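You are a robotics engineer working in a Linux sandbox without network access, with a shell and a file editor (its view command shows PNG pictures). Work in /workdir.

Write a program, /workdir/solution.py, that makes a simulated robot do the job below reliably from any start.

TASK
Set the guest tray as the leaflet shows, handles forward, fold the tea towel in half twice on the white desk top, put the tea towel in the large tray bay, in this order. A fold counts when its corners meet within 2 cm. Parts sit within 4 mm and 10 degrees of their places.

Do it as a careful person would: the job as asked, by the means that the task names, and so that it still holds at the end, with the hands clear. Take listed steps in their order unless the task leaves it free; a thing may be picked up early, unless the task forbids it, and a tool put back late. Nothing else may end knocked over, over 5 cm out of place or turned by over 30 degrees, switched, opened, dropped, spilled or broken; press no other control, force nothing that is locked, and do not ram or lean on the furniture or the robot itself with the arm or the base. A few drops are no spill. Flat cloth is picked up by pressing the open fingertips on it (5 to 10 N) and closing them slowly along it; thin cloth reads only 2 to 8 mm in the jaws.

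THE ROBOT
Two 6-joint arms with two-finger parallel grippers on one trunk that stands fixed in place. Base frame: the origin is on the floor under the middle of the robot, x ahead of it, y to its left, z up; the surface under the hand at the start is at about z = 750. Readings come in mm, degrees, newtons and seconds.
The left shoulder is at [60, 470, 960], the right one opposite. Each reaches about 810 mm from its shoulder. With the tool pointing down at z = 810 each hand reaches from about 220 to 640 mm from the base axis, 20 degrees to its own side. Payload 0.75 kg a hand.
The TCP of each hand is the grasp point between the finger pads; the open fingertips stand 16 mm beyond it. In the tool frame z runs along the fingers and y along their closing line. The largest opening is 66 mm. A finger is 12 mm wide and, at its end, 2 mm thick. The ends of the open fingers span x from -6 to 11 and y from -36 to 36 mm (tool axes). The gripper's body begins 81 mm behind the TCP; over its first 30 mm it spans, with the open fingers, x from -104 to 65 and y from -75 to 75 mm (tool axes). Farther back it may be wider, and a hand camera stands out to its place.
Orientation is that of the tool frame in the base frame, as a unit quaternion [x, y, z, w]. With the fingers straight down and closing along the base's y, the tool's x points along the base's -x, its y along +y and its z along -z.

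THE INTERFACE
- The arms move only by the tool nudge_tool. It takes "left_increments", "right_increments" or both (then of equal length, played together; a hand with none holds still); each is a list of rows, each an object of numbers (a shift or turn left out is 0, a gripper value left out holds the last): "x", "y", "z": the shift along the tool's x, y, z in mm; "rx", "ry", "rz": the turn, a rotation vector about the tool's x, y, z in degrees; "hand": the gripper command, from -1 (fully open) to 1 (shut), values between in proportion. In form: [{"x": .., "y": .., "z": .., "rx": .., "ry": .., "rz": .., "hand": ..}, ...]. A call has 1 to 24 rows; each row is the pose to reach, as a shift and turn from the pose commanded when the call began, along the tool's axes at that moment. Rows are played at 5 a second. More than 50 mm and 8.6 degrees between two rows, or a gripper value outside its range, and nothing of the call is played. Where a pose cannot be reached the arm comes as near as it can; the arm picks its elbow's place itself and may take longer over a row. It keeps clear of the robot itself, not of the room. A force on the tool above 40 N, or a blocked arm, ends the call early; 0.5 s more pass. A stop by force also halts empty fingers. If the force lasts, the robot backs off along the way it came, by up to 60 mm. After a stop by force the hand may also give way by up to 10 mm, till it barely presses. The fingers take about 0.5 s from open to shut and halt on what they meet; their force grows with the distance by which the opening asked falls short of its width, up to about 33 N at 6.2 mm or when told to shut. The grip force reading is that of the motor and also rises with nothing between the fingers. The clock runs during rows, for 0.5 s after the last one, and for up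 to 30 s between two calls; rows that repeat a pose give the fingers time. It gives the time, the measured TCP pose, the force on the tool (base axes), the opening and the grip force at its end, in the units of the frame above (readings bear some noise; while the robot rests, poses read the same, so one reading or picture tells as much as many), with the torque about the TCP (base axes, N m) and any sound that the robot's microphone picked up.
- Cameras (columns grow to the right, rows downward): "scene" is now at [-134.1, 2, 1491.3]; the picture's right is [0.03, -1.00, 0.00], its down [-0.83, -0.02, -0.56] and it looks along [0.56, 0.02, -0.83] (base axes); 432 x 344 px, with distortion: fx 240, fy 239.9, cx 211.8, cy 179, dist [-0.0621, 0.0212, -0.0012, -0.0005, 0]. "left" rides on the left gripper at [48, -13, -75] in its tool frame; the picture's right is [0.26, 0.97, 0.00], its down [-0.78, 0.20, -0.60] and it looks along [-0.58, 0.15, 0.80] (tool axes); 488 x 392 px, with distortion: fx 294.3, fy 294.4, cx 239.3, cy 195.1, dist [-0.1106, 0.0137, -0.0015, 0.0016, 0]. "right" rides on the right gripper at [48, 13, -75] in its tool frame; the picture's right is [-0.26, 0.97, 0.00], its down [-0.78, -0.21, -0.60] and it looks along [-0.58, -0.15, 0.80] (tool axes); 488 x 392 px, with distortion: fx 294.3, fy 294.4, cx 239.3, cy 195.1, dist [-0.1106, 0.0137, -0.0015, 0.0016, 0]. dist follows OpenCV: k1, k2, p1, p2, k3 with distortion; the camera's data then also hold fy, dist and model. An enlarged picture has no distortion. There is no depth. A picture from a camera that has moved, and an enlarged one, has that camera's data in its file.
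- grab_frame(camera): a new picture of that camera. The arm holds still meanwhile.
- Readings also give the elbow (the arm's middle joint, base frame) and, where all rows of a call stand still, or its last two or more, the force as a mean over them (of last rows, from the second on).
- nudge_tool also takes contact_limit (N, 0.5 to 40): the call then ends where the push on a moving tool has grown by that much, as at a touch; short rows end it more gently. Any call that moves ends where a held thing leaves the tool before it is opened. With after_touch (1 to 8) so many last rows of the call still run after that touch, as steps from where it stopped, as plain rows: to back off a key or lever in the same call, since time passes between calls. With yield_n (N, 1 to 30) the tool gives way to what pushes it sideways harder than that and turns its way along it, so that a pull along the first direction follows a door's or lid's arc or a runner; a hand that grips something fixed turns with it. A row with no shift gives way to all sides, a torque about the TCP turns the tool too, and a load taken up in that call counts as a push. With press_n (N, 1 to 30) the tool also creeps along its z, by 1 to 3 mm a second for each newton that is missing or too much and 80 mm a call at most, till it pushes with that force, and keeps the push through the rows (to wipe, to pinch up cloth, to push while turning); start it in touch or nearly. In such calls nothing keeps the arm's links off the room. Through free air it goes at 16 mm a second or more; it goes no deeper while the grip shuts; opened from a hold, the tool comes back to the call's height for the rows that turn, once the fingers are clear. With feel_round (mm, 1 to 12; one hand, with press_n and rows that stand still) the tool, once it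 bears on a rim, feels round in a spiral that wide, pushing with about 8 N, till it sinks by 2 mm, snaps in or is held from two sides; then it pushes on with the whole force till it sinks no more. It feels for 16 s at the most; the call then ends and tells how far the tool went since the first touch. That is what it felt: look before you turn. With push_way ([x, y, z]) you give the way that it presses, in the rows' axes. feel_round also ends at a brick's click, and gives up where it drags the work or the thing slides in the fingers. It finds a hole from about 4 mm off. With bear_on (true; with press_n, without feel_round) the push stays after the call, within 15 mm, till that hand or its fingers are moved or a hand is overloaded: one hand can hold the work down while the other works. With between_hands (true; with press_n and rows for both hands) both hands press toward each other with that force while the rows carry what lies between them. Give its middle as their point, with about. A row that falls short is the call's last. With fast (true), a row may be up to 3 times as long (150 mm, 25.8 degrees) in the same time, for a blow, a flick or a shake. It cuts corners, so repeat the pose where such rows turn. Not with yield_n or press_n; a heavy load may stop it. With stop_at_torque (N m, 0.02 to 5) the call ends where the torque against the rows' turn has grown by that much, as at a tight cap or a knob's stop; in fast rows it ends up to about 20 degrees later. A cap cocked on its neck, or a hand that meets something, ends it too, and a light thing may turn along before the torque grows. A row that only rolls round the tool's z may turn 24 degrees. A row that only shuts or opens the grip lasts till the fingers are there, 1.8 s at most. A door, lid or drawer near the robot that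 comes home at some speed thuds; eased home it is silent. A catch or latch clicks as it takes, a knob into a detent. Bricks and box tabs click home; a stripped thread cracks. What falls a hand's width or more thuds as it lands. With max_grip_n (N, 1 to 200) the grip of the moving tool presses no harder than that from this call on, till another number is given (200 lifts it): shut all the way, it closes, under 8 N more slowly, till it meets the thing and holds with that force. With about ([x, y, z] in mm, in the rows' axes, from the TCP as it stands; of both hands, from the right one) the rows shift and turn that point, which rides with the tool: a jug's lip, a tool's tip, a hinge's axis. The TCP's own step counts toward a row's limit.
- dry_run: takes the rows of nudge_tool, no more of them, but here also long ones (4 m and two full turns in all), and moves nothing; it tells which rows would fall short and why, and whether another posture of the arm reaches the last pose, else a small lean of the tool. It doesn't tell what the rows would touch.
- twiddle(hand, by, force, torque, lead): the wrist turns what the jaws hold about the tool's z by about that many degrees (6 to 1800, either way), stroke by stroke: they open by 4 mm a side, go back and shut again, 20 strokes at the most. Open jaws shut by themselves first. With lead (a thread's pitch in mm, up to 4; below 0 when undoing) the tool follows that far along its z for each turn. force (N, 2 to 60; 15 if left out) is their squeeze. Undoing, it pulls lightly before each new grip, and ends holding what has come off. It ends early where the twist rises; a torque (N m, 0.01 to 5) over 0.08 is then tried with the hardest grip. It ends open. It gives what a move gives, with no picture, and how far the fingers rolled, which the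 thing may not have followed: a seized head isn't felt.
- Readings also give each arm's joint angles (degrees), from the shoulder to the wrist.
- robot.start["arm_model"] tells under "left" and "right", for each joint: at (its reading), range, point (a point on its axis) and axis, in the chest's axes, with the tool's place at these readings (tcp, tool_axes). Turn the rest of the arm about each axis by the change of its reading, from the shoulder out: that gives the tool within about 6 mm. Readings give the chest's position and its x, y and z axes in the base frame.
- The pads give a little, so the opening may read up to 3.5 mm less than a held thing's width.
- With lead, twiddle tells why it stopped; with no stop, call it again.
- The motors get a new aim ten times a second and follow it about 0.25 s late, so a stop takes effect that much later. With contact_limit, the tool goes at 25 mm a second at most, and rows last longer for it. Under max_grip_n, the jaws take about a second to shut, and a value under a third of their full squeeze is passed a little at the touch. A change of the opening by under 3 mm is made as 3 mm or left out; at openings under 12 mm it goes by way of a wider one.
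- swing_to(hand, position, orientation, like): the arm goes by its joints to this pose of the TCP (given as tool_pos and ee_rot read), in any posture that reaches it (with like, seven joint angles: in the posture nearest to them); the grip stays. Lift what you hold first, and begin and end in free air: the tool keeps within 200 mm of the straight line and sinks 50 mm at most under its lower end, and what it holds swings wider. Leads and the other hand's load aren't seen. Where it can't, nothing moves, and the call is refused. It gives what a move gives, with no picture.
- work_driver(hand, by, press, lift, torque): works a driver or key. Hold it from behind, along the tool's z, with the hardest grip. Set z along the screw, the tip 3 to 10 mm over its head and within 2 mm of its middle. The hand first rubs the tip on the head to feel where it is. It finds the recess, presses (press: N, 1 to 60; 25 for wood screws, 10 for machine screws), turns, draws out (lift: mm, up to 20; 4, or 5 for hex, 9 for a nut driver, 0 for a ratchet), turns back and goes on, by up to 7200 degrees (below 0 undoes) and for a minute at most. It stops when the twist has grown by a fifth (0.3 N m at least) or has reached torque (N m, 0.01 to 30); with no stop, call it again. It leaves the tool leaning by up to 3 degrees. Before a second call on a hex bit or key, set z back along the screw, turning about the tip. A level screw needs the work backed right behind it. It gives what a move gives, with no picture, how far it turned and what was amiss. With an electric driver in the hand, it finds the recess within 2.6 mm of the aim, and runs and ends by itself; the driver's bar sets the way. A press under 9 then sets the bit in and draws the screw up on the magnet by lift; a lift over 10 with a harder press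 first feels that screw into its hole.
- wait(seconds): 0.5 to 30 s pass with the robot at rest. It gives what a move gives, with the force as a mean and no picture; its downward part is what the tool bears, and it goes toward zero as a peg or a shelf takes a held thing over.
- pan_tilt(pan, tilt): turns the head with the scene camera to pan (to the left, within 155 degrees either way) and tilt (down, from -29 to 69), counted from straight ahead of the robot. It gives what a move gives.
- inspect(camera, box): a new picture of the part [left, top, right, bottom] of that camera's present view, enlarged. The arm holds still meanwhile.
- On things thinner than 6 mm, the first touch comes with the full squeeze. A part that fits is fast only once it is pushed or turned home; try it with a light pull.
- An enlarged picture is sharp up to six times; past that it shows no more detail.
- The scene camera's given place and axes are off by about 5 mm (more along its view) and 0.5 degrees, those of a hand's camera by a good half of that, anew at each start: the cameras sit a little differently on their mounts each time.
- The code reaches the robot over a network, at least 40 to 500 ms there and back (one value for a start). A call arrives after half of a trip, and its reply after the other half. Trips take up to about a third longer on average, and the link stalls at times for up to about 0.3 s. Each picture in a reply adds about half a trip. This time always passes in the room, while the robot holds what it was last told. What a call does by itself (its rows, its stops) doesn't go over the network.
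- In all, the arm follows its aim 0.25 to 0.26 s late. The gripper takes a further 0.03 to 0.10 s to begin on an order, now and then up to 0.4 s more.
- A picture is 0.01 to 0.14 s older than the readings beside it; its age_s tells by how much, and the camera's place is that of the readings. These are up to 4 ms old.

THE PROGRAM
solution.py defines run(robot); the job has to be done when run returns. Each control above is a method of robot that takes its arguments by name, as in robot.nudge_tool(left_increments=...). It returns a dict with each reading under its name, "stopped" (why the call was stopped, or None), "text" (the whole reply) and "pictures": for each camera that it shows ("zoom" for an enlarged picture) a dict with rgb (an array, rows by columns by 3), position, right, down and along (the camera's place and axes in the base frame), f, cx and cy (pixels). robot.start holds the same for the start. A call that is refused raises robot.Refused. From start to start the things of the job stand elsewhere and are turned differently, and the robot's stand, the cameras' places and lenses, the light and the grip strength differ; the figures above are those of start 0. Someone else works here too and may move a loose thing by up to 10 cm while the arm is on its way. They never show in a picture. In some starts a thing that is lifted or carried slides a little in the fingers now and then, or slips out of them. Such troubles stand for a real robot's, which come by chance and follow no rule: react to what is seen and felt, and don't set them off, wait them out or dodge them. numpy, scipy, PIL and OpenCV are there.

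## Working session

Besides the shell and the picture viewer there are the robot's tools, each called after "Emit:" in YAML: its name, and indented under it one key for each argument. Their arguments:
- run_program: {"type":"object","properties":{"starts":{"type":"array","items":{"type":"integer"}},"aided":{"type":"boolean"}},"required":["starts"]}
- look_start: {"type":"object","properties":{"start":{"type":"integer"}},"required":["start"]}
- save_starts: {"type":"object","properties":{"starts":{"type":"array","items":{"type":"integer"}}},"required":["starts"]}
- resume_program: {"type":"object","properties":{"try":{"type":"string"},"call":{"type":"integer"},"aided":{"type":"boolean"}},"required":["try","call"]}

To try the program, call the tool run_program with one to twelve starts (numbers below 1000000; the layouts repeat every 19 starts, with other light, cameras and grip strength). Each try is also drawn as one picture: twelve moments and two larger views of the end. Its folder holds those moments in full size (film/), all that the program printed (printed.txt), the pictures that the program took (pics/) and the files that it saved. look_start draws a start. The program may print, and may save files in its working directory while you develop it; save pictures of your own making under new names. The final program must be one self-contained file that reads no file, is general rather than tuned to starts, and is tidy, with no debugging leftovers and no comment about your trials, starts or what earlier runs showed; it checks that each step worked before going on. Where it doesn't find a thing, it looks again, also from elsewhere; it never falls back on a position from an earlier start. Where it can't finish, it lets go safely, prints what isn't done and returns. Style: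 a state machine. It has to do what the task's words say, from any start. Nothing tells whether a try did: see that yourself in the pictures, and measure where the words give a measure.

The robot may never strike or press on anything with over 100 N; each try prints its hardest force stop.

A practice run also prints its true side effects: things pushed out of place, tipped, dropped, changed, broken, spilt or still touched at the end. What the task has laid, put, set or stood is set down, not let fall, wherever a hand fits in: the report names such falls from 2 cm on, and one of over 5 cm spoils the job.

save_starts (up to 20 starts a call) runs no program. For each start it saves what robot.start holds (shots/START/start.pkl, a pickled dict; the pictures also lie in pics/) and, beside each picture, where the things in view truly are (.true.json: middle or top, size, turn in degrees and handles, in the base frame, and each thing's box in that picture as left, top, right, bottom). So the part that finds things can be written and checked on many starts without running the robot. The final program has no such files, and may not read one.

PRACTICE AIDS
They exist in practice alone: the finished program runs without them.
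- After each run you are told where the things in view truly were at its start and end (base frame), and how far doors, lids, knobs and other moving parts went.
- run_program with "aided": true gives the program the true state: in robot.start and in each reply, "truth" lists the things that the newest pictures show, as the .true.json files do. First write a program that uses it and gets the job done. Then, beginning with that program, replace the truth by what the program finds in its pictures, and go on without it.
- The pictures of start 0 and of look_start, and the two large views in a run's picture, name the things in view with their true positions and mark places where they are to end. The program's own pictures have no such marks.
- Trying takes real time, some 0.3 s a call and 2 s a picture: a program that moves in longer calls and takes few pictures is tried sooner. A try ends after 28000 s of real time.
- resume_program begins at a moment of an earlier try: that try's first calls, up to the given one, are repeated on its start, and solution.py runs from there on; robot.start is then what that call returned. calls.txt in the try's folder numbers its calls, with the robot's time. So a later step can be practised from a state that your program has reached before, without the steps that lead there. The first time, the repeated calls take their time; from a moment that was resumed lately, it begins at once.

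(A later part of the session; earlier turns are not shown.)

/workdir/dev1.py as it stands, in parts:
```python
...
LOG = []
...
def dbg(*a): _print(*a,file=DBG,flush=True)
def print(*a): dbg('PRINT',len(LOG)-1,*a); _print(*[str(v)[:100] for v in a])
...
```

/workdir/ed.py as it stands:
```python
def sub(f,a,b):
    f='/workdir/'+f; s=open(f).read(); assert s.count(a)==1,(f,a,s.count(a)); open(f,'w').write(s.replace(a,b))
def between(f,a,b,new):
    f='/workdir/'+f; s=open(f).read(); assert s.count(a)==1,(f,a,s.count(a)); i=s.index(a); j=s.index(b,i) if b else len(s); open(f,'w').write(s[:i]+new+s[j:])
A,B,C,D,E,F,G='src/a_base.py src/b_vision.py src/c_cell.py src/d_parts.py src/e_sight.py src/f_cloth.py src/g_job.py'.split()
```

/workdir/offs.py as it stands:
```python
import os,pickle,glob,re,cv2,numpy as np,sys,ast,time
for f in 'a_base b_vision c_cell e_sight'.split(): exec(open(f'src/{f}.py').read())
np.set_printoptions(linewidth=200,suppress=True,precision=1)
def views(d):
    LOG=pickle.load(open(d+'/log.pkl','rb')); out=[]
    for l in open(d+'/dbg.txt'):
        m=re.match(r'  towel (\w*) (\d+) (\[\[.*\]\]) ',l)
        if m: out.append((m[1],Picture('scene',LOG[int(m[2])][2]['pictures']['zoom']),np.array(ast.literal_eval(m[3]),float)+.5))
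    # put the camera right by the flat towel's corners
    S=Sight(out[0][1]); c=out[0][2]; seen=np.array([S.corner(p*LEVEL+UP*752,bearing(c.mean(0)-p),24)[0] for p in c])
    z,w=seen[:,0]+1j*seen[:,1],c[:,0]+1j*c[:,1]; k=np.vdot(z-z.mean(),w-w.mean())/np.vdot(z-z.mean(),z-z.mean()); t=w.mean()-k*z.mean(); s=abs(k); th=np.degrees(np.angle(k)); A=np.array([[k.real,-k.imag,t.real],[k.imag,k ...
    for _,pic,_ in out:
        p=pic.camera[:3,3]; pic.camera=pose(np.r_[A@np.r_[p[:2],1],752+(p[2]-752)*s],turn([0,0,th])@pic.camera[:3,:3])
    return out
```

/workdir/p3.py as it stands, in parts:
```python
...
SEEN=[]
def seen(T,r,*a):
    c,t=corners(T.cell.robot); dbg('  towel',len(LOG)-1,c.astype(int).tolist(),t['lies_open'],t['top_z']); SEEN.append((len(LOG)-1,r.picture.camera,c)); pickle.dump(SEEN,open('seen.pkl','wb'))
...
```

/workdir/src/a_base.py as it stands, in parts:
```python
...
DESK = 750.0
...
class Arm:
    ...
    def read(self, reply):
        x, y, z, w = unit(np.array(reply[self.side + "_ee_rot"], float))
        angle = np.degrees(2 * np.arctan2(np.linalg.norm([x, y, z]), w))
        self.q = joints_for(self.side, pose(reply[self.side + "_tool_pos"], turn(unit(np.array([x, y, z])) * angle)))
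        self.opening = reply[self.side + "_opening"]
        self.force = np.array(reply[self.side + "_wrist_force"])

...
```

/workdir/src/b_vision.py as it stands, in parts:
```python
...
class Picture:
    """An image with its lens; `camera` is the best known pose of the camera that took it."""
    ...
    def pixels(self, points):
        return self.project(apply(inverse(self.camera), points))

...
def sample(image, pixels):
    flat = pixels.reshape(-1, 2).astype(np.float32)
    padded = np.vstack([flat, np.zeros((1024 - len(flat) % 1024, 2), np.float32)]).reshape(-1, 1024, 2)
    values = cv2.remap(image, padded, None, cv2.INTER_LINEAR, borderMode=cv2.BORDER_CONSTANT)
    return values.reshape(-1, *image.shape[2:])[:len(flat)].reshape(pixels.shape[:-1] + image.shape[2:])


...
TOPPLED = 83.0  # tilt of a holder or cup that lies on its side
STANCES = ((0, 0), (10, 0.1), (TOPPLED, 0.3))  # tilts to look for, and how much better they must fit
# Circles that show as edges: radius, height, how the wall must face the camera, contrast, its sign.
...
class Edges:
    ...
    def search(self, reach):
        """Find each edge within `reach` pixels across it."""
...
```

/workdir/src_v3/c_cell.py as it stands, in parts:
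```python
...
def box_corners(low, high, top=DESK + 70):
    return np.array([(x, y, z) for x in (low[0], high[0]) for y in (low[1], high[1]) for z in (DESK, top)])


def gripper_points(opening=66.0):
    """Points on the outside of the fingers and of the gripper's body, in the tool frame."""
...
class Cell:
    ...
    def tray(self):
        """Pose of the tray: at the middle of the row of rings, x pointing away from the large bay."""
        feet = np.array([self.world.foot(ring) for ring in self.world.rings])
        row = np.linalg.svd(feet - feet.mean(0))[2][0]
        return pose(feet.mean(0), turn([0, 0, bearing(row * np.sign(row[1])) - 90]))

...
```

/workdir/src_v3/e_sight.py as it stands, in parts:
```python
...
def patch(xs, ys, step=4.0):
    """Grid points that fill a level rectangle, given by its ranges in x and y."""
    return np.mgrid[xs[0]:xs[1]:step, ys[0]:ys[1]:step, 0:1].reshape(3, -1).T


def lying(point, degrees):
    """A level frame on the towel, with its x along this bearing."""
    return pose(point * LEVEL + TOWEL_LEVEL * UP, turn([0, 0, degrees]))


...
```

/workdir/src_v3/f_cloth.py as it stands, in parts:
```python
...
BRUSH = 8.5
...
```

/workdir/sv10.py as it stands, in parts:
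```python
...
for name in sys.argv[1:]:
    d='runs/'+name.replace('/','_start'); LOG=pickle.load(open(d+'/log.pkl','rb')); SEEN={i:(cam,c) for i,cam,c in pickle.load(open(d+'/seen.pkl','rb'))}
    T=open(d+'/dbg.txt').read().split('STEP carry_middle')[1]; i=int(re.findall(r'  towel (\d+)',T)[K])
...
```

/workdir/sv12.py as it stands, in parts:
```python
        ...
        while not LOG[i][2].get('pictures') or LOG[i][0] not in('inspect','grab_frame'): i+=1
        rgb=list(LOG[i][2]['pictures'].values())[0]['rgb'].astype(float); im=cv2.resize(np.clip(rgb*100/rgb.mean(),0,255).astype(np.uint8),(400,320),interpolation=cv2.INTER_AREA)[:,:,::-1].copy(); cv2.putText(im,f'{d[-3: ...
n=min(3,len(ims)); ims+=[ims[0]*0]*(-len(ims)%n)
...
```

```bash
cd /workdir && python3 - <<'EOF'
exec(open('ed.py').read())
sub(B,'(TOPPLED, 0.3))','(TOPPLED, 0.36))')
EOF
cp -r src src_v4; cat src/e_sight.py src/f_cloth.py
```

```text
# ------------------------------------------------------------ seeing the towel

TOWEL_LENGTH, TOWEL_WIDTH = 416.0, 296.0
TOWEL_LEVEL = DESK + 3


def patch(xs, ys, step=4.0):
    """Grid points that fill a level rectangle, given by its ranges in x and y."""
    return np.mgrid[xs[0]:xs[1]:step, ys[0]:ys[1]:step, 0:1].reshape(3, -1).T


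def lying(point, degrees):
    """A level frame on the towel, with its x along this bearing."""
    return pose(point * LEVEL + TOWEL_LEVEL * UP, turn([0, 0, degrees]))


class Sight:
    """A picture read as cloth: the towel is warmer in tone than the desk, and its stripes are green."""

    def __init__(self, picture):
        self.picture = picture
        red, green, blue = np.moveaxis(np.log(cv2.GaussianBlur(picture.rgb, (0, 0), .7) + 6), -1, 0)
        warmth, stripes = green - blue, green - red
        lit = (green > np.percentile(green, 85) - .7) & (picture.clear > .99)
        desk = lit & (abs(warmth - np.percentile(warmth[lit], 15)) < .04)
        warmth, stripes = warmth - np.median(warmth[desk]), stripes - np.median(stripes[desk])
        cloth = np.clip((warmth - np.maximum(.5 * stripes, -1.5 * stripes - .02) - .068) / .04, -1, 1)
        told = ((green > np.median(green[desk]) - 1.1) | (stripes > .15)) * picture.clear
        self.features = np.dstack([cloth, np.clip(stripes / .12, 0, 2), np.ones_like(cloth)]) * told[..., None]

    def at(self, points):
        """For each point: towel (1) or not (-1), how green, and whether the picture tells."""
        return sample(self.features, self.picture.pixels(points))

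    def outline(self, low=SEARCH_LOW, high=SEARCH_HIGH):
        """Points round the largest striped patch within a box."""
        points = self.picture.plan(TOWEL_LEVEL, low, high, 1.5)[0]
        cloth, stripes, _ = np.moveaxis(self.at(points), -1, 0)
        mask = cv2.morphologyEx((cloth > 0).astype(np.uint8), cv2.MORPH_OPEN, np.ones((3, 3), np.uint8))
        contours = cv2.findContours(mask, cv2.RETR_EXTERNAL, cv2.CHAIN_APPROX_NONE)[0]
        for contour in sorted(contours, key=cv2.contourArea, reverse=True):
            inside = cv2.drawContours(np.zeros_like(mask), [contour], 0, 1, cv2.FILLED) > 0
            if cv2.contourArea(contour) > 4000 and np.mean(stripes[inside] > .4) > .15:
                return points[contour[:, 0, 1], contour[:, 0, 0]]
        raise Lost("the towel is not to be seen")

    def corner(self, near, inward, reach):
        """The best square corner about a point: its place, the bearing that halves it, and its fit (up to 1)."""
        places = near + np.c_[square_of_shifts(reach, 1), np.zeros((2 * reach + 1) ** 2)]
        along, across = np.arange(3, 42, 4.)[:, None, None], np.array([1.5, 4, 7])[:, None]
        rated = []
        for halving in inward + np.arange(-30, 31, 5):
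            a, b = heading([halving - 45, halving + 45])
            fits = 0
            for side in (1, -1):
                probes = np.vstack([(along + side * 3) * a + side * across * b, (along + side * 3) * b + side * across * a])
                fits = fits + side * self.at(places[:, None] + probes.reshape(-1, 3))[..., 0].mean(1) / 2
            rated.append((fits.max(), places[fits > fits.max() - .01].mean(0), halving))
        fit, place, halving = max(rated, key=lambda entry: entry[0])
        return place, halving, fit

    def near_edge(self, corner):
        """Where the twice folded towel begins, measured along it from a frame at its far corner."""
        cloth = self.at(apply(corner, patch((-260, -150), (-120, -30), 1)))[:, 0]
        return np.flatnonzero(cloth.reshape(110, -1).mean(1) > 0).min(initial=109) - 260

    def pattern(self, frame, marks):
        """Those marks (in a frame on the towel) that the picture tells of, and how they look."""
        looks = self.at(apply(frame, marks))
        return marks[looks[:, 2] > .99], looks[looks[:, 2] > .99]

    def match(self, pattern, frame, ahead=(-18, 18), aside=18, swing=4):
        """Slide a frame to where the picture shows a pattern best; gives the frame and the fit (up to 1)."""
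        marks, looks = pattern
        middle = pose(marks.mean(0))
        shifts, angles = patch((ahead[0], ahead[1] + 1), (-aside, aside + 1), 4), np.arange(-swing, swing + .1, 2)
        for _ in range(2):
            rated = []
            for angle in angles:
                turned = apply(spun(middle, angle) @ inverse(middle), marks)
                seen = self.at(apply(frame, shifts[:, None] + turned))
                fits = (np.exp(-2 * ((seen - looks) ** 2).sum(-1)) + .5 * (1 - seen[..., 2])).mean(1)
                rated.append((fits.max(), shifts[np.argmax(fits)], angle))
            fit, shift, angle = max(rated, key=lambda entry: entry[0])
            shifts, angles = shift + patch((-3, 3.1), (-3, 3.1), 1), angle + np.arange(-1.5, 1.6, .25)
        return frame @ pose(shift) @ spun(middle, angle) @ inverse(middle), fit


class Shape:
    """How the towel lies. Its frame is at the near left corner, with x along the left edge."""

    def __init__(self, sight):
        self.sight, outline = sight, sight.outline()
        guess = (cv2.minAreaRect(outline[:, :2].astype(np.float32))[2] + 45) % 90 - 45
        near, far = (sight.corner(outline[np.argmax(outline @ heading(guess + outward))], guess + outward + 180, 10)[0]
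                     for outward in (135, 45))
        self.frame, self.length = lying(near, bearing(far - near)), np.linalg.norm(far - near)
        self.outline = apply(inverse(self.frame), outline)
        self.width = -self.outline[:, 1].min()
        self.area = cv2.contourArea(self.outline[:, :2].astype(np.float32))
        self.bearing, self.along, self.left = bearing(far - near), self.frame[:3, 0], self.frame[:3, 1]

    def point(self, along, across):
        """The point so far along the left edge, and so far in from it."""
        return apply(self.frame, (along, -across, 0))

    def measures(self, length, width, within):
        """Whether the outline is a rectangle of about this size."""
        return (abs(self.length - length) < within and abs(self.width - width) < within
                and self.area > .9 * (length - within / 2) * (width - within / 2))

    def near_end(self, across):
        """How far along lies the near end, so far in from the left edge."""
        lane = self.outline[abs(self.outline[:, 1] + across) < 6, 0]
        return np.median(lane[lane < lane.min() + 8])

    def right_edge(self, along):
        """How far in from the left edge lies the right one, so far along."""
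        lane = -self.outline[abs(self.outline[:, 0] - along) < 12, 1]
        return np.median(lane[lane > lane.max() - 8])

    def flap(self, way):
        """The corner of the near (-1) or far (1) flap, if it sticks out past the crease, and its inward bearing."""
        inward, waist = 58 if way > 0 else 110, min(map(self.right_edge, self.length / 2 + np.arange(-40, 41, 10)))
        half = self.outline[way * (self.outline[:, 0] - self.length / 2) > -10]
        if -half[:, 1].min() < waist + 17:
            return None
        half = half[half[:, 1] < half[:, 1].min() + 12]
        place, halving, fit = self.sight.corner(apply(self.frame, half[np.argmin(half @ heading(inward))]), self.bearing + inward, 12)
        return (place, halving) if fit > .6 else None


# ---------------------------------------------------------- handling the towel

TIPS = np.array([2.7, 0.0, 16.0])
TOWEL_BOX = box_corners((200, 100), (790, 650), DESK + 10)
NARROW_GRIPPER = gripper_points(34)
PINCH_FORCE = 7
TWO_PLIES = (2.65, 5.2)  # what the jaws read on a double edge
# Carrying an edge over: radius of its arc, how far in from the arc and how high it peaks, and its slack.
MIDDLE_ARC = (128, 0, 154, -10)
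MIDDLE_SHIFT = 18
FLAP_ARCS = {1: (132, 35, 150, -12), -1: (135, 35, 150, 8)}
# Where the fingertips end, from the spot that the cloth in them is to cover: along, to the left, up.
MIDDLE_AIM = (-1, -16, 7)
FLAP_AIMS = {1: (-5, -16, 15), -1: (8, 3, 15)}
BRUSH = 8.5
END_PINCH = (64, 44, -3)  # in from the open side, opening, outer finger in from the end
END_LIFT, END_BULGE, END_SHORT, END_DROP = 262, 21, 18, 13
BAY_LIFT = 105
CUFF_LANES = ((100, -25), (50, 10), (90, 0))  # in from the open side, and bearing
TOP_BODY = patch((55, 175), (-125, -12))
CUFF_FIT = .82
TOP_AIM = (6, -5)
BAY_PINCH = 53
CREASE_TO_END = 188


class ClothHand:
    """The moves of a hand that works cloth with its fingertips."""

    def __init__(self, cell, arm):
        self.cell, self.arm = cell, arm

    def tips(self):
        return apply(self.arm.tool(), TIPS)

    def yaw(self):
        return bearing(self.arm.tool()[:3, 1]) - 90

    def reach(self, point, yaw, toward=None, tilt=np.zeros(3)):
        """Pose with the fingertips on a point, leaning toward a bearing no more than the arm and the wall need."""
        toward = bearing(point - SHOULDER[self.arm.side]) if toward is None else toward
        upright = turn(np.cross(tilt, UP)) @ tool_pose(point, yaw, 0)[:3, :3]
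        front = max(self.cell.wall() - 14, point[0] + 22)
        for lean in sorted(range(-20, 60), key=abs):
            rotation = turn(-lean * heading(toward + 90)) @ upright
            tool = raised(pose(point - rotation @ TIPS, rotation), 4.6 * abs(rotation[2, 0]) + abs(rotation[2, 1]))
            q = self.arm.solve(tool)
            clear = apply(tool, NARROW_GRIPPER)[:, 0].max() < front
            if q is not None and q[2] > 34 and self.arm.margin(tool) > 0 and clear:
                return tool
        raise Trouble("a place on the towel is out of reach")

    def flat_reach(self, point, yaw):
        """Like `reach`, with both fingertips at one height."""
        facing_out = abs(wrap(yaw - bearing(point - SHOULDER[self.arm.side]))) < 90
        return self.reach(point, yaw, yaw if facing_out else yaw + 180)

    def push_way(self):
        """The way to press, in the tool's axes, so that the soft arm bears straight down."""
        arm = self.arm
        slopes = np.array([apply(arm.tool(arm.q + .1 * step), TIPS) - self.tips() for step in np.eye(6)])
        give = slopes.T @ (np.array([.15, .15, .125, .5, .5, .5]) * slopes[:, 2])
        return (-unit(give) @ arm.tool()[:3, :3]).tolist()

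    def press(self, tool, opening, force):
        """Come down on the cloth with open fingers."""
        arm = self.arm
        self.cell.travel(arm, raised(tool, 35))
        arm.jaws(opening, opening, max_grip_n=200)
        arm.line(raised(tool, 8))
        arm.line(raised(tool, 1.5), 6)
        arm.settle(apply(tool, TIPS) + 1.5 * UP, TIPS, 1.5, 1)
        arm.jaws(*[opening] * 8, press_n=force, push_way=self.push_way())

    def pinch(self, point, height, yaw, opening, drift=0.0):
        self.press(self.flat_reach(point * LEVEL + (DESK + height) * UP, yaw), opening, PINCH_FORCE)
        try:
            self.gather(drift)
        except Slip:
            self.gather(drift)
        self.check_hold()

    def gather(self, drift):
        """Close the fingers slowly along the cloth; with a drift of a half, one of them stays where it is."""
        openings = np.linspace(self.arm.opening, 0, round(self.arm.opening / 4) + 1)
        self.arm.jaws(*openings, 0, 0, drift=drift, press_n=PINCH_FORCE, push_way=self.push_way())

    def check_hold(self):
        if self.arm.opening < .6:
            raise Trouble("the fingers hold no cloth")

    def lead(self, tools, speed=14.0, **options):
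        """Lead the fingertips on a smooth path through these poses."""
        tools = [self.arm.tool()] + tools
        first = tools[0][:3, :3]
        knots = np.array([np.r_[apply(tool, TIPS), turn_vector(tool[:3, :3] @ first.T)] for tool in tools])
        marks = np.r_[0, np.cumsum(np.linalg.norm(np.diff(knots, axis=0), axis=1) + .01)]
        path = PchipInterpolator(marks / marks[-1], knots)

        def tool_at(t):
            rotation = turn(path(t)[3:]) @ first
            return pose(path(t)[:3] - rotation @ TIPS, rotation)

        self.arm.follow(tool_at, speed, **options)

    def carry(self, tools, speed=14.0):
        self.lead(tools, speed)
        self.check_hold()

    def lift(self, height):
        tool = raised(self.arm.tool(), height)
        self.lead([tool if self.arm.ease(tool) > 8 else self.reach(self.tips() + height * UP, self.yaw())], 10)

    def release(self):
        self.arm.jaws(16, 32, 32)
        self.lift(35)

    def arc(self, start, start_yaw, end, end_yaw, way, arc):
        """Poses that take a pinched edge over a crease that lies across `way`; the second is the peak."""
        radius, peak_in, height, slack = arc
        crease = end * LEVEL + DESK * UP - radius * way
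        back = (start - crease) @ way
        aside, turning = (start - crease) * LEVEL - back * way, wrap(start_yaw - end_yaw)
        stations = (((back + peak_in) / 2, .57 * height + 4, .75), (peak_in, height + 6, .5),
                    (.574 * (radius + slack), .819 * (radius + slack) + 4, .28),
                    (.883 * (radius + slack), .47 * (radius + slack) + 4, .1), (radius, end[2] - DESK, 0))
        return [self.reach(crease + out * way + up * UP + share * aside, end_yaw + share * turning)
                for out, up, share in stations]

    def sweep(self, point, way, opening, lean, back, ahead, height):
        """Slip the hindmost fingertip under a cuff that lies toward `back` of a point, and turn it over."""
        yaw = bearing(way) - 90

        def station(out, up):
            tool = self.reach(point * LEVEL + (out + opening / 2) * way + (DESK + up) * UP, yaw, tilt=lean * way)
            tip = apply(tool, [(x, -np.sign(tool[:3, 1] @ way) * opening / 2, 16) for x in (-1.8, 7.5)])
            return pose(tool[:3, 3] + (point + out * way - tip.mean(0)) * LEVEL + (DESK + up - tip[:, 2].min()) * UP, tool[:3, :3])

        if self.tips()[2] > DESK + 100:
            self.cell.travel(self.arm, station(-back, height + 35))
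        self.arm.jaws(*np.linspace(self.arm.opening, opening, 4)[1:], opening)
        self.lead([station(-back, height + 22), station(-back, height + 2)], 7)
        self.lead([station(-back / 2, height), station(0, height + 1), station(ahead / 2, height + 8),
                   station(ahead + 5, height + 16), station(ahead + 10, height + 45)], 6)


class Towel:
    """Folds the towel with the left hand: lengthwise by its middle and its two flaps, then across."""

    def __init__(self, cell):
        self.cell, self.hand = cell, ClothHand(cell, cell.arms["left"])
        self.outline = self.shape = self.flat = None

    def look(self, box=TOWEL_BOX):
        return Sight(self.cell.zoom(box))

    def survey(self):
        """See how the towel lies, with both arms out of the way; None once it has reached the tray."""
        self.cell.make_way()
        self.outline = self.look(box_corners((200, -200), (790, 650), DESK + 10)).outline()
        if self.outline[:, 1].mean() < self.cell.tray()[1, 3] + TRAY_HALF[1]:
            return None
        self.shape = Shape(self.look(box_corners(self.outline.min(0) - 30, self.outline.max(0) + 30, DESK + 10)))
        if self.shape.measures(TOWEL_LENGTH, TOWEL_WIDTH, 22):
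            self.flat = self.shape
        return self.shape

    def lies_in_bay(self):
        """Whether all of the towel shows within the large bay."""
        return (abs(apply(inverse(self.cell.tray()), self.outline)[:, :2] + [RINGS_TO_BAY - 10, 0]) < [108, 145]).all()

    def wanted_shift(self):
        """How far the flat towel should be drawn forward and to the left, to lie clear of the robot and the tray."""
        tray_side = self.cell.tray()[1, 3] + TRAY_HALF[1]
        ahead = max(278 - self.shape.point(self.shape.length - TOWEL_LENGTH + 4, 0)[0], 0)
        return np.array([ahead, np.clip(tray_side + 30 - self.outline[:, 1].min(), 0, .6 * ahead), 0])

    def slide(self):
        """Draw the flat towel forward by its far end, under the open fingertips."""
        hand, shape, shift = self.hand, self.shape, self.wanted_shift()
        start = shape.point(shape.length - 35, shape.width / 2 - .5 * wrap(bearing(shift) - shape.bearing))
        hand.press(hand.flat_reach(start - 2 * UP, shape.bearing), 66, 3)
        hand.lead([hand.flat_reach(hand.tips() + shift, shape.bearing)], 6, press_n=3, push_way=hand.push_way())
        hand.lift(35)

    def carry_middle(self, attempt):
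        """Carry the middle of the right edge onto the left edge; the two ends trail as flaps."""
        hand, shape = self.hand, self.shape
        middle = shape.length / 2 + MIDDLE_SHIFT
        pattern = shape.sight.pattern(shape.frame, np.vstack([patch((-12, 200), (-70, 12), 5), patch((200, 300), (-30, 12), 5)]))
        hand.pinch(shape.point(middle, shape.right_edge(middle) - 8), 1, shape.bearing, 24 + 4 * attempt)
        start, yaw, frame = hand.tips(), hand.yaw(), shape.frame
        aim = np.array(MIDDLE_AIM) + (apply(inverse(frame), start)[0], 0, 0)
        for stations in (slice(2), slice(2, None)):
            frame, fit = self.look().match(pattern, frame)
            if fit < .65 and hand.tips()[2] < DESK + 20:
                raise Trouble("the towel is not where it was")
            hand.carry(hand.arc(start, yaw, apply(frame, aim), bearing(frame[:3, 0]), frame[:3, 1], MIDDLE_ARC)[stations])
        hand.release()

    def lay_flap(self, way, attempt):
        """Lay the corner of the near (-1) or far (1) flap on the corner below it."""
        hand, shape, opening = self.hand, self.shape, 25 + way + 2 * attempt
        corner, inward = shape.flap(way)
        self.cell.travel(hand.arm, raised(hand.flat_reach(corner + 10 * heading(inward) - 22 * heading(inward - 90), inward - 90), 55))
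        hand.arm.jaws(40, 40)
        seen, halving, fit = Sight(self.cell.photo(hand.arm)).corner(corner, inward, 12)
        if fit > .7:
            corner, inward = seen, halving
        hand.pinch(corner + (opening / 2 - 2) * heading(inward), 1, inward - 90, opening)
        end = apply(shape.frame, np.array(FLAP_AIMS[way]) + (shape.length * (way > 0), 0, 0))
        stations = hand.arc(hand.tips(), inward - 90, end, shape.bearing - 42 * way, shape.left, FLAP_ARCS[way])
        hand.carry(stations[:2])
        hand.carry(stations[2:])
        if way > 0:
            outward = heading(hand.yaw() + 90)
            hand.sweep(hand.tips() + 14 * outward, outward, 32, 0, 30, 10, BRUSH)
        else:
            hand.release()

    def fold_across(self, attempt):
        """Lay the near end of the strip on its far end, and lay it again while the picture shows it off."""
        hand, shape = self.hand, self.shape
        across, opening, inset = END_PINCH
        opening, yaw = opening + (0, -2, 4, 8)[attempt], shape.bearing - 90
        near, far = shape.near_end(across), self.flat.length + 3
        pattern = shape.sight.pattern(shape.frame, patch((far - 70, far + 16), (-170, 16), 5))
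        hand.pinch(shape.point(near + inset + opening / 2, across), 3, yaw, opening)
        start = hand.tips() * LEVEL + DESK * UP
        if hand.arm.opening > TWO_PLIES[0]:
            hand.carry([hand.reach(start + 10 * shape.along + 80 * UP, yaw)], 10)
        if not TWO_PLIES[0] < hand.arm.opening < TWO_PLIES[1]:
            hand.lead([hand.reach(start - .15 * (hand.tips()[2] - DESK) * shape.along + 8 * UP, yaw)], 8)
            raise Trouble("the fingers did not get both plies")
        taken, aside = near + inset + opening, 0
        lift = []
        for again in range(3):
            hand.carry(lift + [hand.reach(start + 25 * shape.along + (END_LIFT - taken) * UP, yaw)], 10)
            corner = self.look().match(pattern, shape.frame, (-150, 30), 32, 10)[0] @ pose((far, 0, 0))
            end, along = apply(corner, (END_SHORT - taken, aside - across, END_DROP)), corner[:3, 0]
            rise = hand.tips() - end + 27 * UP
            descent = [hand.reach(end + share * rise + END_BULGE * np.sin(np.pi * share ** .8) * (.75 * along + .66 * UP), bearing(along) - 90)
                       for share in (.7, .45, .2, 0)]
            hand.carry(descent, 10)
            ahead, left, _ = self.top_miss(corner)
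            if again == 2 or abs(ahead) < 10 and abs(left) < 8:
                break
            taken, aside, lift = taken + .8 * ahead, aside - .8 * left, descent[2::-1]
        hand.sweep(hand.tips(), along, 66, 8, 33, 40, 9)

    def top_miss(self, corner):
        """How far the corner of the ply on top lies from where it should: roughly by the crease, finely by the stripes."""
        sight, flat, goal = self.look(), self.flat, corner @ pose((*TOP_AIM, 10), turn([0, 180, 0]))
        rough = np.clip(2 * (sight.near_edge(corner) + CREASE_TO_END), -16, 40)
        seen, fit = sight.match(flat.sight.pattern(flat.frame, TOP_BODY), goal, (-rough - 24, -rough + 24), 24, 8)
        return (seen - goal)[:3, 3] @ corner[:3, :3] * (fit > .7)

    def has_cuff(self):
        """Whether some of the packet's far end fails to show the ply that should lie on top."""
        shape, flat = self.shape, self.flat
        frame = raised(shape.frame, 10) @ pose((shape.length - 10, 0, 0), turn([0, 180, 0]))
        frame, _ = shape.sight.match(flat.sight.pattern(flat.frame, TOP_BODY), frame, (-24, 24), 16, 6)
        ends = (flat.sight.pattern(flat.frame, patch((6, 56), lane, 3)) for lane in ((-66, -6), (-130, -75)))
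        return min(shape.sight.match(end, frame, (-8, 8), 8, 4)[1] for end in ends) < CUFF_FIT

    def open_cuff(self, attempt):
        shape, (across, slant) = self.shape, CUFF_LANES[attempt]
        self.hand.sweep(shape.point(shape.length - 50, across), heading(max(shape.bearing + slant, -28)), 0, 20, 45, 45, 9)

    def pat_corners(self):
        """Press the four stacked corners lightly down."""
        hand, shape = self.hand, self.shape
        hand.press(hand.flat_reach(shape.point(shape.length - 14, 14) * LEVEL + (DESK + 5) * UP, shape.bearing - 45), 22, 3)
        hand.lift(35)

    def move_to_bay(self, attempt):
        """Lead the packet by its crease over the tray's rim, and lay it in the large bay."""
        hand, shape, tray = self.hand, self.shape, self.cell.tray()
        across, opening, way = shape.width / 2, min(BAY_PINCH + 4 * attempt, 66), -tray[:3, 1]
        yaw, last = shape.bearing - 90, bearing(tray[:3, 0])
        hand.pinch(shape.point(shape.near_end(across) + opening / 2 - 5, across), 7, yaw, opening, .46)
        start = hand.tips()
        rim, end = apply(tray, [(-RINGS_TO_BAY - 15, 190, 0), (-RINGS_TO_BAY, -66, 0)])

        def station(point, height, share):
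            return hand.reach(point * LEVEL + (DESK + height) * UP, yaw + share * (last - yaw))

        hand.carry([station(start, BAY_LIFT / 2, 0), station(start + 10 * way, BAY_LIFT, .05)], 8)
        hand.carry([station(np.array([rim[0], .6 * start[1] + .4 * rim[1], 0]), BAY_LIFT, .6), station(rim, BAY_LIFT, 1)], 8)
        hand.carry([station(end - 58 * way, BAY_LIFT, 1)], 8)
        hand.carry([station(end - 26 * way, .55 * BAY_LIFT, 1), station(end, 16, 1)], 8)
        self.cell.touch_tray(1)
        hand.arm.jaws(10, 20, 20)
        hand.arm.line(hand.arm.tool() @ pose((0, 0, -45)), 8)
```

```bash
cd /workdir && for d in runs/041_start534 runs/043_start576; do echo == $d; grep -E "STEP|SURVEY|PRINT|closed|END" $d/dbg.txt | sed -n '/SURVEY/,$p' | cut -c1-170 | head -24; done; cat an52.py | head -30
```

```text
== runs/041_start534
SURVEY 24 [[313, 558, 752], [311, 263, 751], [728, 264, 754], [725, 561, 752]] 409x299/1.00 at [308.5 554.5] 1
STEP carry_middle 0
    closed 1.9
SURVEY 40 [[312, 552, 752], [448, 333, 751], [625, 419, 759], [724, 530, 752]] 412x210/0.72 at [306.5 548. ] -3
STEP lay_flap -1 0
    closed 1.9
SURVEY 56 [[313, 559, 751], [326, 559, 759], [624, 418, 759], [724, 530, 752]] 413x149/0.89 at [307.  569.5] -6
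STEP lay_flap 1 0
    closed 2.6
SURVEY 73 [[346, 564, 751], [360, 560, 759], [706, 439, 764], [755, 486, 751]] 386x128/0.87 at [341.5 570.5] -4
STEP fold_across 0
    closed 4.1
SURVEY 91 [[642, 530, 777], [652, 533, 751], [589, 449, 756], [643, 489, 751]] 202x146/0.78 at [462.  575.5] -10
STEP open_cuff 0
SURVEY 101 [[660, 528, 761], [651, 533, 751], [589, 449, 756], [643, 489, 751]] 207x141/0.88 at [463.5 576.5] -12
STEP open_cuff 1
SURVEY 109 [[709, 517, 761], [700, 522, 751], [630, 444, 755], [687, 479, 751]] 206x142/0.87 at [518.8 584.3] -17
STEP open_cuff 2
SURVEY 119 [[709, 517, 760], [700, 522, 751], [630, 444, 756], [687, 479, 751]] 204x143/0.88 at [519.2 584.3] -17
STEP move_to_bay 0
    closed 8.4
SURVEY 143 [[303, 125, 763], [297, 118, 756], [396, 73, 761], [351, 121, 756]] BAY
PRINT 143 All done.
END [[303, 125, 763], [297, 118, 756], [396, 73, 761], [351, 121, 756]] 428.0
== runs/043_start576
SURVEY 256 [[303, 545, 752], [260, 253, 751], [673, 196, 754], [712, 491, 752]] 409x300/0.99 at [314.5 545. ] -7
STEP carry_middle 0
    closed 2.8
SURVEY 271 [[303, 543, 752], [405, 311, 751], [592, 345, 751], [712, 475, 751]] 411x211/0.72 at [314.5 543.5] -9
STEP lay_flap -1 0
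    closed 1.9
SURVEY 287 [[305, 549, 751], [309, 542, 759], [592, 345, 751], [712, 475, 751]] 415x176/0.79 at [315.  561.5] -12
STEP lay_flap 1 0
    closed 2.5
SURVEY 305 [[311, 543, 752], [339, 541, 759], [731, 465, 755], [722, 497, 752]] 426x142/0.93 at [319.2 544.3] -6
STEP fold_across 0
PRINT 312 fold_across: the left arm was stopped: stopped in row 2 (left hand): the held thing left the tool; the commanded pose is now the measured one
SURVEY 317 [[297, 541, 751], [326, 544, 759], [715, 465, 755], [708, 499, 752]] 427x142/0.93 at [301.2 539.3] -5
STEP fold_across 1
    closed 2.8
PRINT 325 fold_across: the fingers did not get both plies
SURVEY 330 [[266, 547, 751], [291, 550, 759], [684, 469, 755], [678, 503, 752]] 430x140/0.94 at [269.  543.5] -5
STEP fold_across 2
    closed 2.5
PRINT 337 fold_across: the fingers did not get both plies
SURVEY 342 [[236, 550, 751], [260, 552, 759], [653, 468, 755], [648, 503, 752]] 429x140/0.93 at [239.4 547.2] -5
STEP fold_across 3
    closed 4.0
SURVEY 366 [[536, 515, 767], [520, 514, 754], [537, 489, 753], [530, 524, 752]] 216x158/0.89 at [342.5 547.5] -5
import glob,re,ast,numpy as np,pickle,cv2
np.set_printoptions(linewidth=200,suppress=True,precision=1)
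rows=[]
for d in sorted(glob.glob('runs/0[34]*/dbg.txt')):
    T=open(d).read().split('\n')
    for k,l in enumerate(T):
        if l.startswith('STEP carry_middle'):
            s0=[x for x in T[:k] if x.startswith('SURVEY')][-1]; c0=np.array(ast.literal_eval(re.search(r'\[\[.*\]\]',s0)[0]),float)
            seg=[]
            for x in T[k+1:]:
                seg.append(x)
                if x.startswith('SURVEY') or x.startswith('STEP'): break
            tw=[np.array(ast.literal_eval(re.search(r'\[\[.*\]\]',x)[0]),float) for x in seg if x.startswith('  towel')]
            ho=[np.array(re.search(r'\[(.*)\]',x)[1].split(),float) for x in seg if x.startswith('    hold')]
            pr=[x for x in seg if x.startswith('    pressed')]
            if len(tw)<4: continue
            u=c0[2]-c0[1]; u[2]=0; L=np.linalg.norm(u); u/=L; R=np.array([u[:2],[-u[1],u[0]]]).T
            f=lambda w:w[...,:2]@R
            p=f(ho[0]-(c0[1]+c0[2])/2); mv=f(tw[0]-c0)
            po=np.array(re.search(r'\[(.*)\]',pr[0])[1].split(),float)
            rows.append((d[5:-8],p,ho[0][2],mv[1,0],mv[2,0],po,float(pr[0].split()[-1]),int(pr[0].split()[1]),f(tw[-1][2]-tw[-1][3])))
            break
pickle.dump(rows,open('v/m.pkl','wb'))
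im=np.full((500,1200,3),255,np.uint8)
for r in rows:
    x,y=int(400+r[1][0]*22),int(420-r[1][1]*22); V=r[4]<-8 or r[3]>9
    cv2.putText(im,'%d'%-r[4],(x,y),0,.4,(0,0,255) if V else (0,0,0),1)
    if V: print(r)
for a in range(-15,36,5): cv2.putText(im,str(a),(400+a*22,495),0,.4,(255,0,0),1)
for a in range(0,19,3): cv2.putText(im,str(a),(2,420-a*22),0,.4,(255,0,0),1)
```

```bash
cd /workdir && grep -n "  towel" runs/041_start534/dbg.txt | cut -c1-30 | head -12; grep "  towel" runs/043_start576/dbg.txt | cut -c1-20 | head -10; cat > sv13.py <<'EOF'
# sv13.py RUN:calls ... plan views
exec(open('offs.py').read())
ims=[]; S=float(os.environ.get('S',1.2))
for a in sys.argv[1:]:
  d,cs=a.split(':'); LOG=pickle.load(open(d+'/log.pkl','rb')); SEEN={i:(cam,c) for i,cam,c in pickle.load(open(d+'/seen.pkl','rb'))}
  m=np.mean(list(SEEN.values())[0][1],0)+[20,20,0]
  for i in map(int,cs.split(',')):
    i=min(SEEN,key=lambda k:abs(k-i)); pic=Picture('scene',LOG[i][2]['pictures']['zoom']); pic.camera,c=SEEN[i]
    s,t=np.meshgrid(np.arange(260,-250,-S),np.arange(190,-190,-S),indexing='ij'); pts=m+s[...,None]*[1,0,0]+t[...,None]*[0,1,0]; pts[...,2]=754
    rgb=sample(pic.rgb,pic.pixels(pts)); im=np.clip(rgb*150/np.median(rgb[rgb>0]),0,255).astype(np.uint8)[:,:,::-1].copy(); cv2.putText(im,f'{d[-3:]} {i}',(3,12),0,.4,(0,0,255),1)
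    for k,p in enumerate(c): cv2.circle(im,(int((190-(p[1]-m[1]))/S),int((260-(p[0]-m[0]))/S)),2,(0,0,255),-1)
    ims.append(im)
n=4; ims+=[ims[0]*0]*(-len(ims)%n)
cv2.imwrite('v/a.png',np.vstack([np.hstack(ims[k:k+n]) for k in range(0,len(ims),n)]))
EOF
python3 sv13.py runs/041_start534:33,40,56,73 runs/043_start576:265,271,287,305
```

```text
10:  towel 23 [[313, 558, 752]
11:  towel 24 [[313, 558, 752]
17:  towel 32 [[314, 553, 752]
20:  towel 34 [[312, 552, 752]
23:  towel 39 [[312, 552, 752]
24:  towel 40 [[312, 552, 752]
32:  towel 55 [[313, 559, 751]
33:  towel 56 [[313, 559, 751]
41:  towel 72 [[346, 564, 751]
42:  towel 73 [[346, 564, 751]
50:  towel 82 [[366, 554, 974]
53:  towel 85 [[591, 540, 766]
  towel 255 [[303, 5
  towel 256 [[303, 5
  towel 263 [[304, 5
  towel 265 [[303, 5
  towel 270 [[303, 5
  towel 271 [[303, 5
  towel 286 [[305, 5
  towel 287 [[305, 5
  towel 304 [[311, 5
  towel 305 [[311, 5
```

View /workdir/v/a.png

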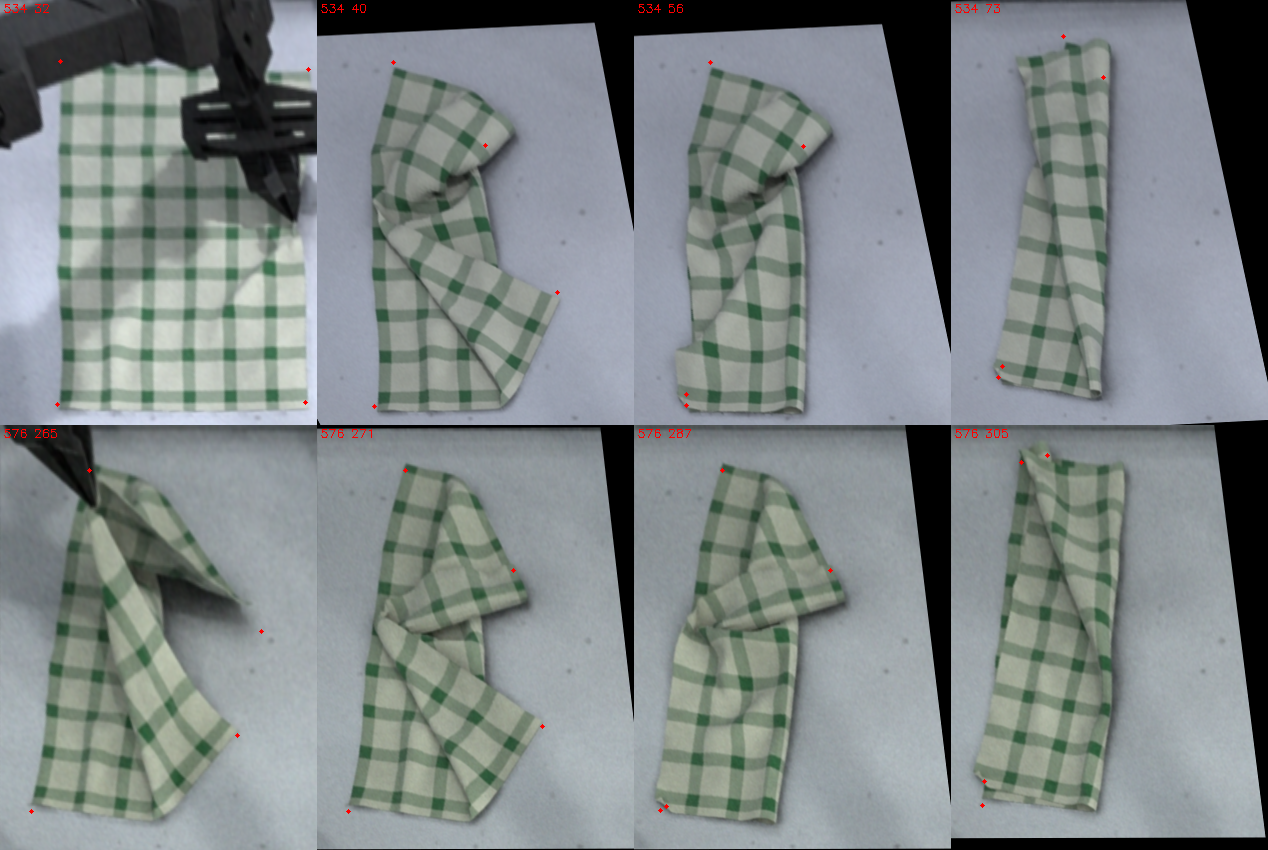

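```bash
cd /workdir && cat > an54.py <<'EOF'
import glob,re,ast,numpy as np,pickle
np.set_printoptions(linewidth=200,suppress=True,precision=0)
rows=[]
for d in sorted(glob.glob('runs/04[0-3]*/dbg.txt')+glob.glob('runs/03[5-9]*/dbg.txt')):
    T=open(d).read().split('\n')
    for k,l in enumerate(T):
        if l.startswith('STEP carry_middle'):
            s0=[x for x in T[:k] if x.startswith('SURVEY')][-1]; c0=np.array(ast.literal_eval(re.search(r'\[\[.*\]\]',s0)[0]),float)
            seg=[]
            for x in T[k+1:]:
                seg.append(x)
                if x.startswith('SURVEY') or x.startswith('STEP'): break
            tw=[(int(x.split()[1]),np.array(ast.literal_eval(re.search(r'\[\[.*\]\]',x)[0]),float)) for x in seg if x.startswith('  towel')]
            if len(tw)<4: continue
            u=c0[3]-c0[0]; u[2]=0; u/=np.linalg.norm(u); R=np.array([u,[-u[1],u[0],0],[0,0,1]]).T
            f=lambda w:(w-c0[0])@R
            cl=[x for x in seg if 'closed' in x]
            rows.append((d[5:-8],[t[0] for t in tw],f(tw[0][1][2])-f(c0[2]),f(tw[1][1][2]),f(tw[-1][1][2]),f(tw[-1][1][3])-f(c0[3]),cl and cl[0].split()[-1])); break
a=np.array([np.r_[r[3],r[4],r[5]] for r in rows]); print(len(rows),np.percentile(a,[2,10,50,90,98],axis=0))
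m=np.median(a,0)
for r,v in zip(rows,a):
    if r[2][0]<-8 or abs(v-m)[3:5].max()>18: print(*r)
print(*rows[-3]); print(*rows[-5]); print(*rows[-7])
EOF
python3 an54.py
```

```text
104 [[ 244. -236.   -1.  234. -202.   -1.    0.  -30.    0.]
 [ 249. -222.   -1.  243. -197.    0.    1.  -14.    0.]
 [ 255. -209.   -1.  251. -190.    2.    2.  -11.    0.]
 [ 261. -196.    0.  259. -181.    2.    3.   -9.    0.]
 [ 266. -190.    6.  263. -173.    2.    3.   -8.    0.]]
035_start420 [31, 33, 38, 39] [-13. -16.   0.] [ 238. -251.    6.] [ 203. -197.    0.] [  2. -36.   0.] 2.2
035_start424 [31, 33, 38, 39] [-3. -7.  0.] [ 266. -236.    3.] [ 251. -214.    2.] [ 0. -9.  0.] 1.8
037_start464 [43, 45, 50, 51] [-12. -13.   0.] [ 244. -213.   -1.] [ 233. -181.    2.] [  2. -20.   0.] 2.2
039_start495 [31, 33, 38, 39] [-10.  -9.   0.] [ 248. -215.    0.] [ 236. -188.    1.] [  1. -12.   0.] 2.2
041_start534 [32, 34, 39, 40] [-12. -13.   0.] [ 322. -187.   18.] [ 311. -141.    7.] [ -1. -31.   0.] 1.9
042_start564 [31, 33, 38, 39] [-13. -12.   0.] [ 226. -198.   -1.] [ 224. -184.    2.] [  2. -31.   0.] 2.0
043_start576 [263, 265, 270, 271] [-10.  -8.   0.] [ 250. -246.   27.] [ 313. -160.   -1.] [  2. -16.  -1.] 2.8
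043_start584 [360, 362, 367, 368] [-2. -9.  0.] [ 248. -190.   -1.] [ 251. -176.   -1.] [  2. -12.   0.] 2.2
043_start579 [286, 288, 293, 294] [-2. -9.  0.] [ 254. -197.   -1.] [ 255. -184.    1.] [ 2. -9.  0.] 2.0
043_start576 [263, 265, 270, 271] [-10.  -8.   0.] [ 250. -246.   27.] [ 313. -160.   -1.] [  2. -16.  -1.] 2.8
```

```bash
cd /workdir && python3 - <<'EOF'
exec(open('ed.py').read())
between(F,'''TIPS = np.array''','''class ClothHand:''','''TIPS = np.array([2.7, 0.0, 16.0])  # between the fingertips, in the tool frame
NARROW_GRIPPER = gripper_points(34)
TOWEL_BOX = box_corners((200, 100), (790, 650), DESK + 10)
PINCH_FORCE = 7

# The first fold. An arc: its radius, how far past the crease and how high it peaks, and its slack.
# An aim: where the fingertips end, from the spot that the cloth in them is to cover (along, left, up).
MIDDLE_SHIFT = 18  # of the first pinch, toward the far end
MIDDLE_ARC, MIDDLE_AIM = (128, 0, 154, -10), (-1, -16, 7)
FLAP_ARCS = {1: (132, 35, 150, -12), -1: (135, 35, 150, 8)}
FLAP_AIMS = {1: (-5, -16, 15), -1: (8, 3, 15)}
BRUSH_HEIGHT = 8.5  # of the fingertip that strokes the far corner flat

# The second fold.
END_PINCH = (64, 44, -3)  # in from the open side, opening, outer finger in from the end
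TWO_PLIES = (2.65, 5.2)  # what the jaws read on a double edge
END_LIFT, END_BULGE = 262, 21  # the end is raised so high, and brought down in a bow so deep
END_OVERSHOOT, END_HEIGHT = 18, 13  # where it is let go
TOP_BODY, TOP_AIM = patch((55, 175), (-125, -12)), (6, -5)  # the part of the top ply to watch, and where its corner belongs
CREASE_TO_END = 188
CUFF_FIT = .82  # stripes at the end that match worse than this are turned under
CUFF_LANES = ((100, -25), (50, 10), (90, 0))  # strokes that open a cuff: in from the open side, and bearing

# The way to the tray.
BAY_PINCH, BAY_LIFT = 53, 105


''')
s=open(F).read().replace('END_SHORT','END_OVERSHOOT').replace('END_DROP','END_HEIGHT').replace('10, BRUSH)','10, BRUSH_HEIGHT)'); open(F,'w').write(s)
s=open(E).read().replace('def lying(','def level_frame(').replace('= lying(near','= level_frame(near'); open(E,'w').write(s)
EOF
grep -n "lying(" src/*.py; cat src/[a-z]_*.py | awk 'length>120{c++} END{print c}'; awk 'length>120{print FILENAME":"FNR": "$0}' src/*.py
```

```text
27
src/a_base.py:261:         self.play(self.paced(lambda t: np.array([np.interp(t * marks[-1], marks, angles) for angles in route.T]), speed))
src/b_vision.py:172:         self.offsets = offsets[best + 1] + np.clip(.25 * (before - after) / np.minimum(before - 2 * top + after, -1e-6), -1, 1)
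src/b_vision.py:254:         return spun(self.pose(thing), bearing(self.top(thing) - self.foot(thing)) if self.lies(thing) else thing.handle())
src/b_vision.py:316:             parts = [part for part, hidden in zip(parts, self.hidden(apply(body, points), camera[:3, 3], thing)) if not hidden]
src/c_cell.py:79:         """Least gap between the points (..., n, 3) and the floor, the robot's plate, the wall, the leaflet and the things."""
src/c_cell.py:115:             route = [start, lifted(start, height, back), lifted(end, height, back), end] if height + back else [start, end]
src/c_cell.py:145:         picture = self.zoom(np.vstack([box_corners(middle - [60, 300, 0], middle + [0, 300, 0]), middle + [200, 0, 280]]))
src/c_cell.py:168:         for low, high in (((180, -600), (790, beside)), ((180, -640), (520, beside + 40)), ((450, -640), (800, beside + 40)),
src/c_cell.py:187:             self.travel(arm, arm.within_reach(tool_pose(middle, bearing(middle - SHOULDER[arm.side]), 35, (-130, 0, 200))))
src/c_cell.py:205:             group = [thing for thing in loose if thing.found and (world.foot(thing)[1] > self.tray()[1, 3] - 150) == near_tray]
src/d_parts.py:23:     return pose(np.sin(np.radians(degrees)) * np.array([-thing.height / 2, 0, thing.foot_radius]), turn([0, degrees, 0]))
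src/d_parts.py:51:         return (thing.found and np.linalg.norm(off[:2, 3]) < 3.8 and off[2, 3] < 2.8 and off[2, 2] > np.cos(np.radians(5))
src/d_parts.py:106:         """A toppled thing is swung up by its rim till it rocks onto its foot, or else first laid within better reach."""
src/d_parts.py:185:         stand = pose(inward * unit(SHOULDER[arm.side] - stand[:3, 3]) * LEVEL) @ stand  # the hand strays outward as it sinks
src/e_sight.py:58:                 probes = np.vstack([(along + side * 3) * a + side * across * b, (along + side * 3) * b + side * across * a])
src/e_sight.py:131:         place, halving, fit = self.sight.corner(apply(self.frame, half[np.argmin(half @ heading(inward))]), self.bearing + inward, 12)
src/f_cloth.py:23: TOP_BODY, TOP_AIM = patch((55, 175), (-125, -12)), (6, -5)  # the part of the top ply to watch, and where its corner belongs
src/f_cloth.py:142:             return pose(tool[:3, 3] + (point + out * way - tip.mean(0)) * LEVEL + (DESK + up - tip[:, 2].min()) * UP, tool[:3, :3])
src/f_cloth.py:195:         pattern = shape.sight.pattern(shape.frame, np.vstack([patch((-12, 200), (-70, 12), 5), patch((200, 300), (-30, 12), 5)]))
src/f_cloth.py:203:             hand.carry(hand.arc(start, yaw, apply(frame, aim), bearing(frame[:3, 0]), frame[:3, 1], MIDDLE_ARC)[stations])
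src/f_cloth.py:210:         self.cell.travel(hand.arm, raised(hand.flat_reach(corner + 10 * heading(inward) - 22 * heading(inward - 90), inward - 90), 55))
src/f_cloth.py:247:             descent = [hand.reach(end + share * rise + END_BULGE * np.sin(np.pi * share ** .8) * (.75 * along + .66 * UP), bearing(along) - 90)
src/f_cloth.py:257:         """How far the corner of the ply on top lies from where it should: roughly by the crease, finely by the stripes."""
src/f_cloth.py:273:         self.hand.sweep(shape.point(shape.length - 50, across), heading(max(shape.bearing + slant, -28)), 0, 20, 45, 45, 9)
src/f_cloth.py:278:         hand.press(hand.flat_reach(shape.point(shape.length - 14, 14) * LEVEL + (DESK + 5) * UP, shape.bearing - 45), 22, 3)
src/f_cloth.py:294:         hand.carry([station(np.array([rim[0], .6 * start[1] + .4 * rim[1], 0]), BAY_LIFT, .6), station(rim, BAY_LIFT, 1)], 8)
src/g_job.py:95:             return self.slide_towel if towel.wanted_shift()[0] > 16 and "sliding" not in self.attempts else self.carry_middle
```

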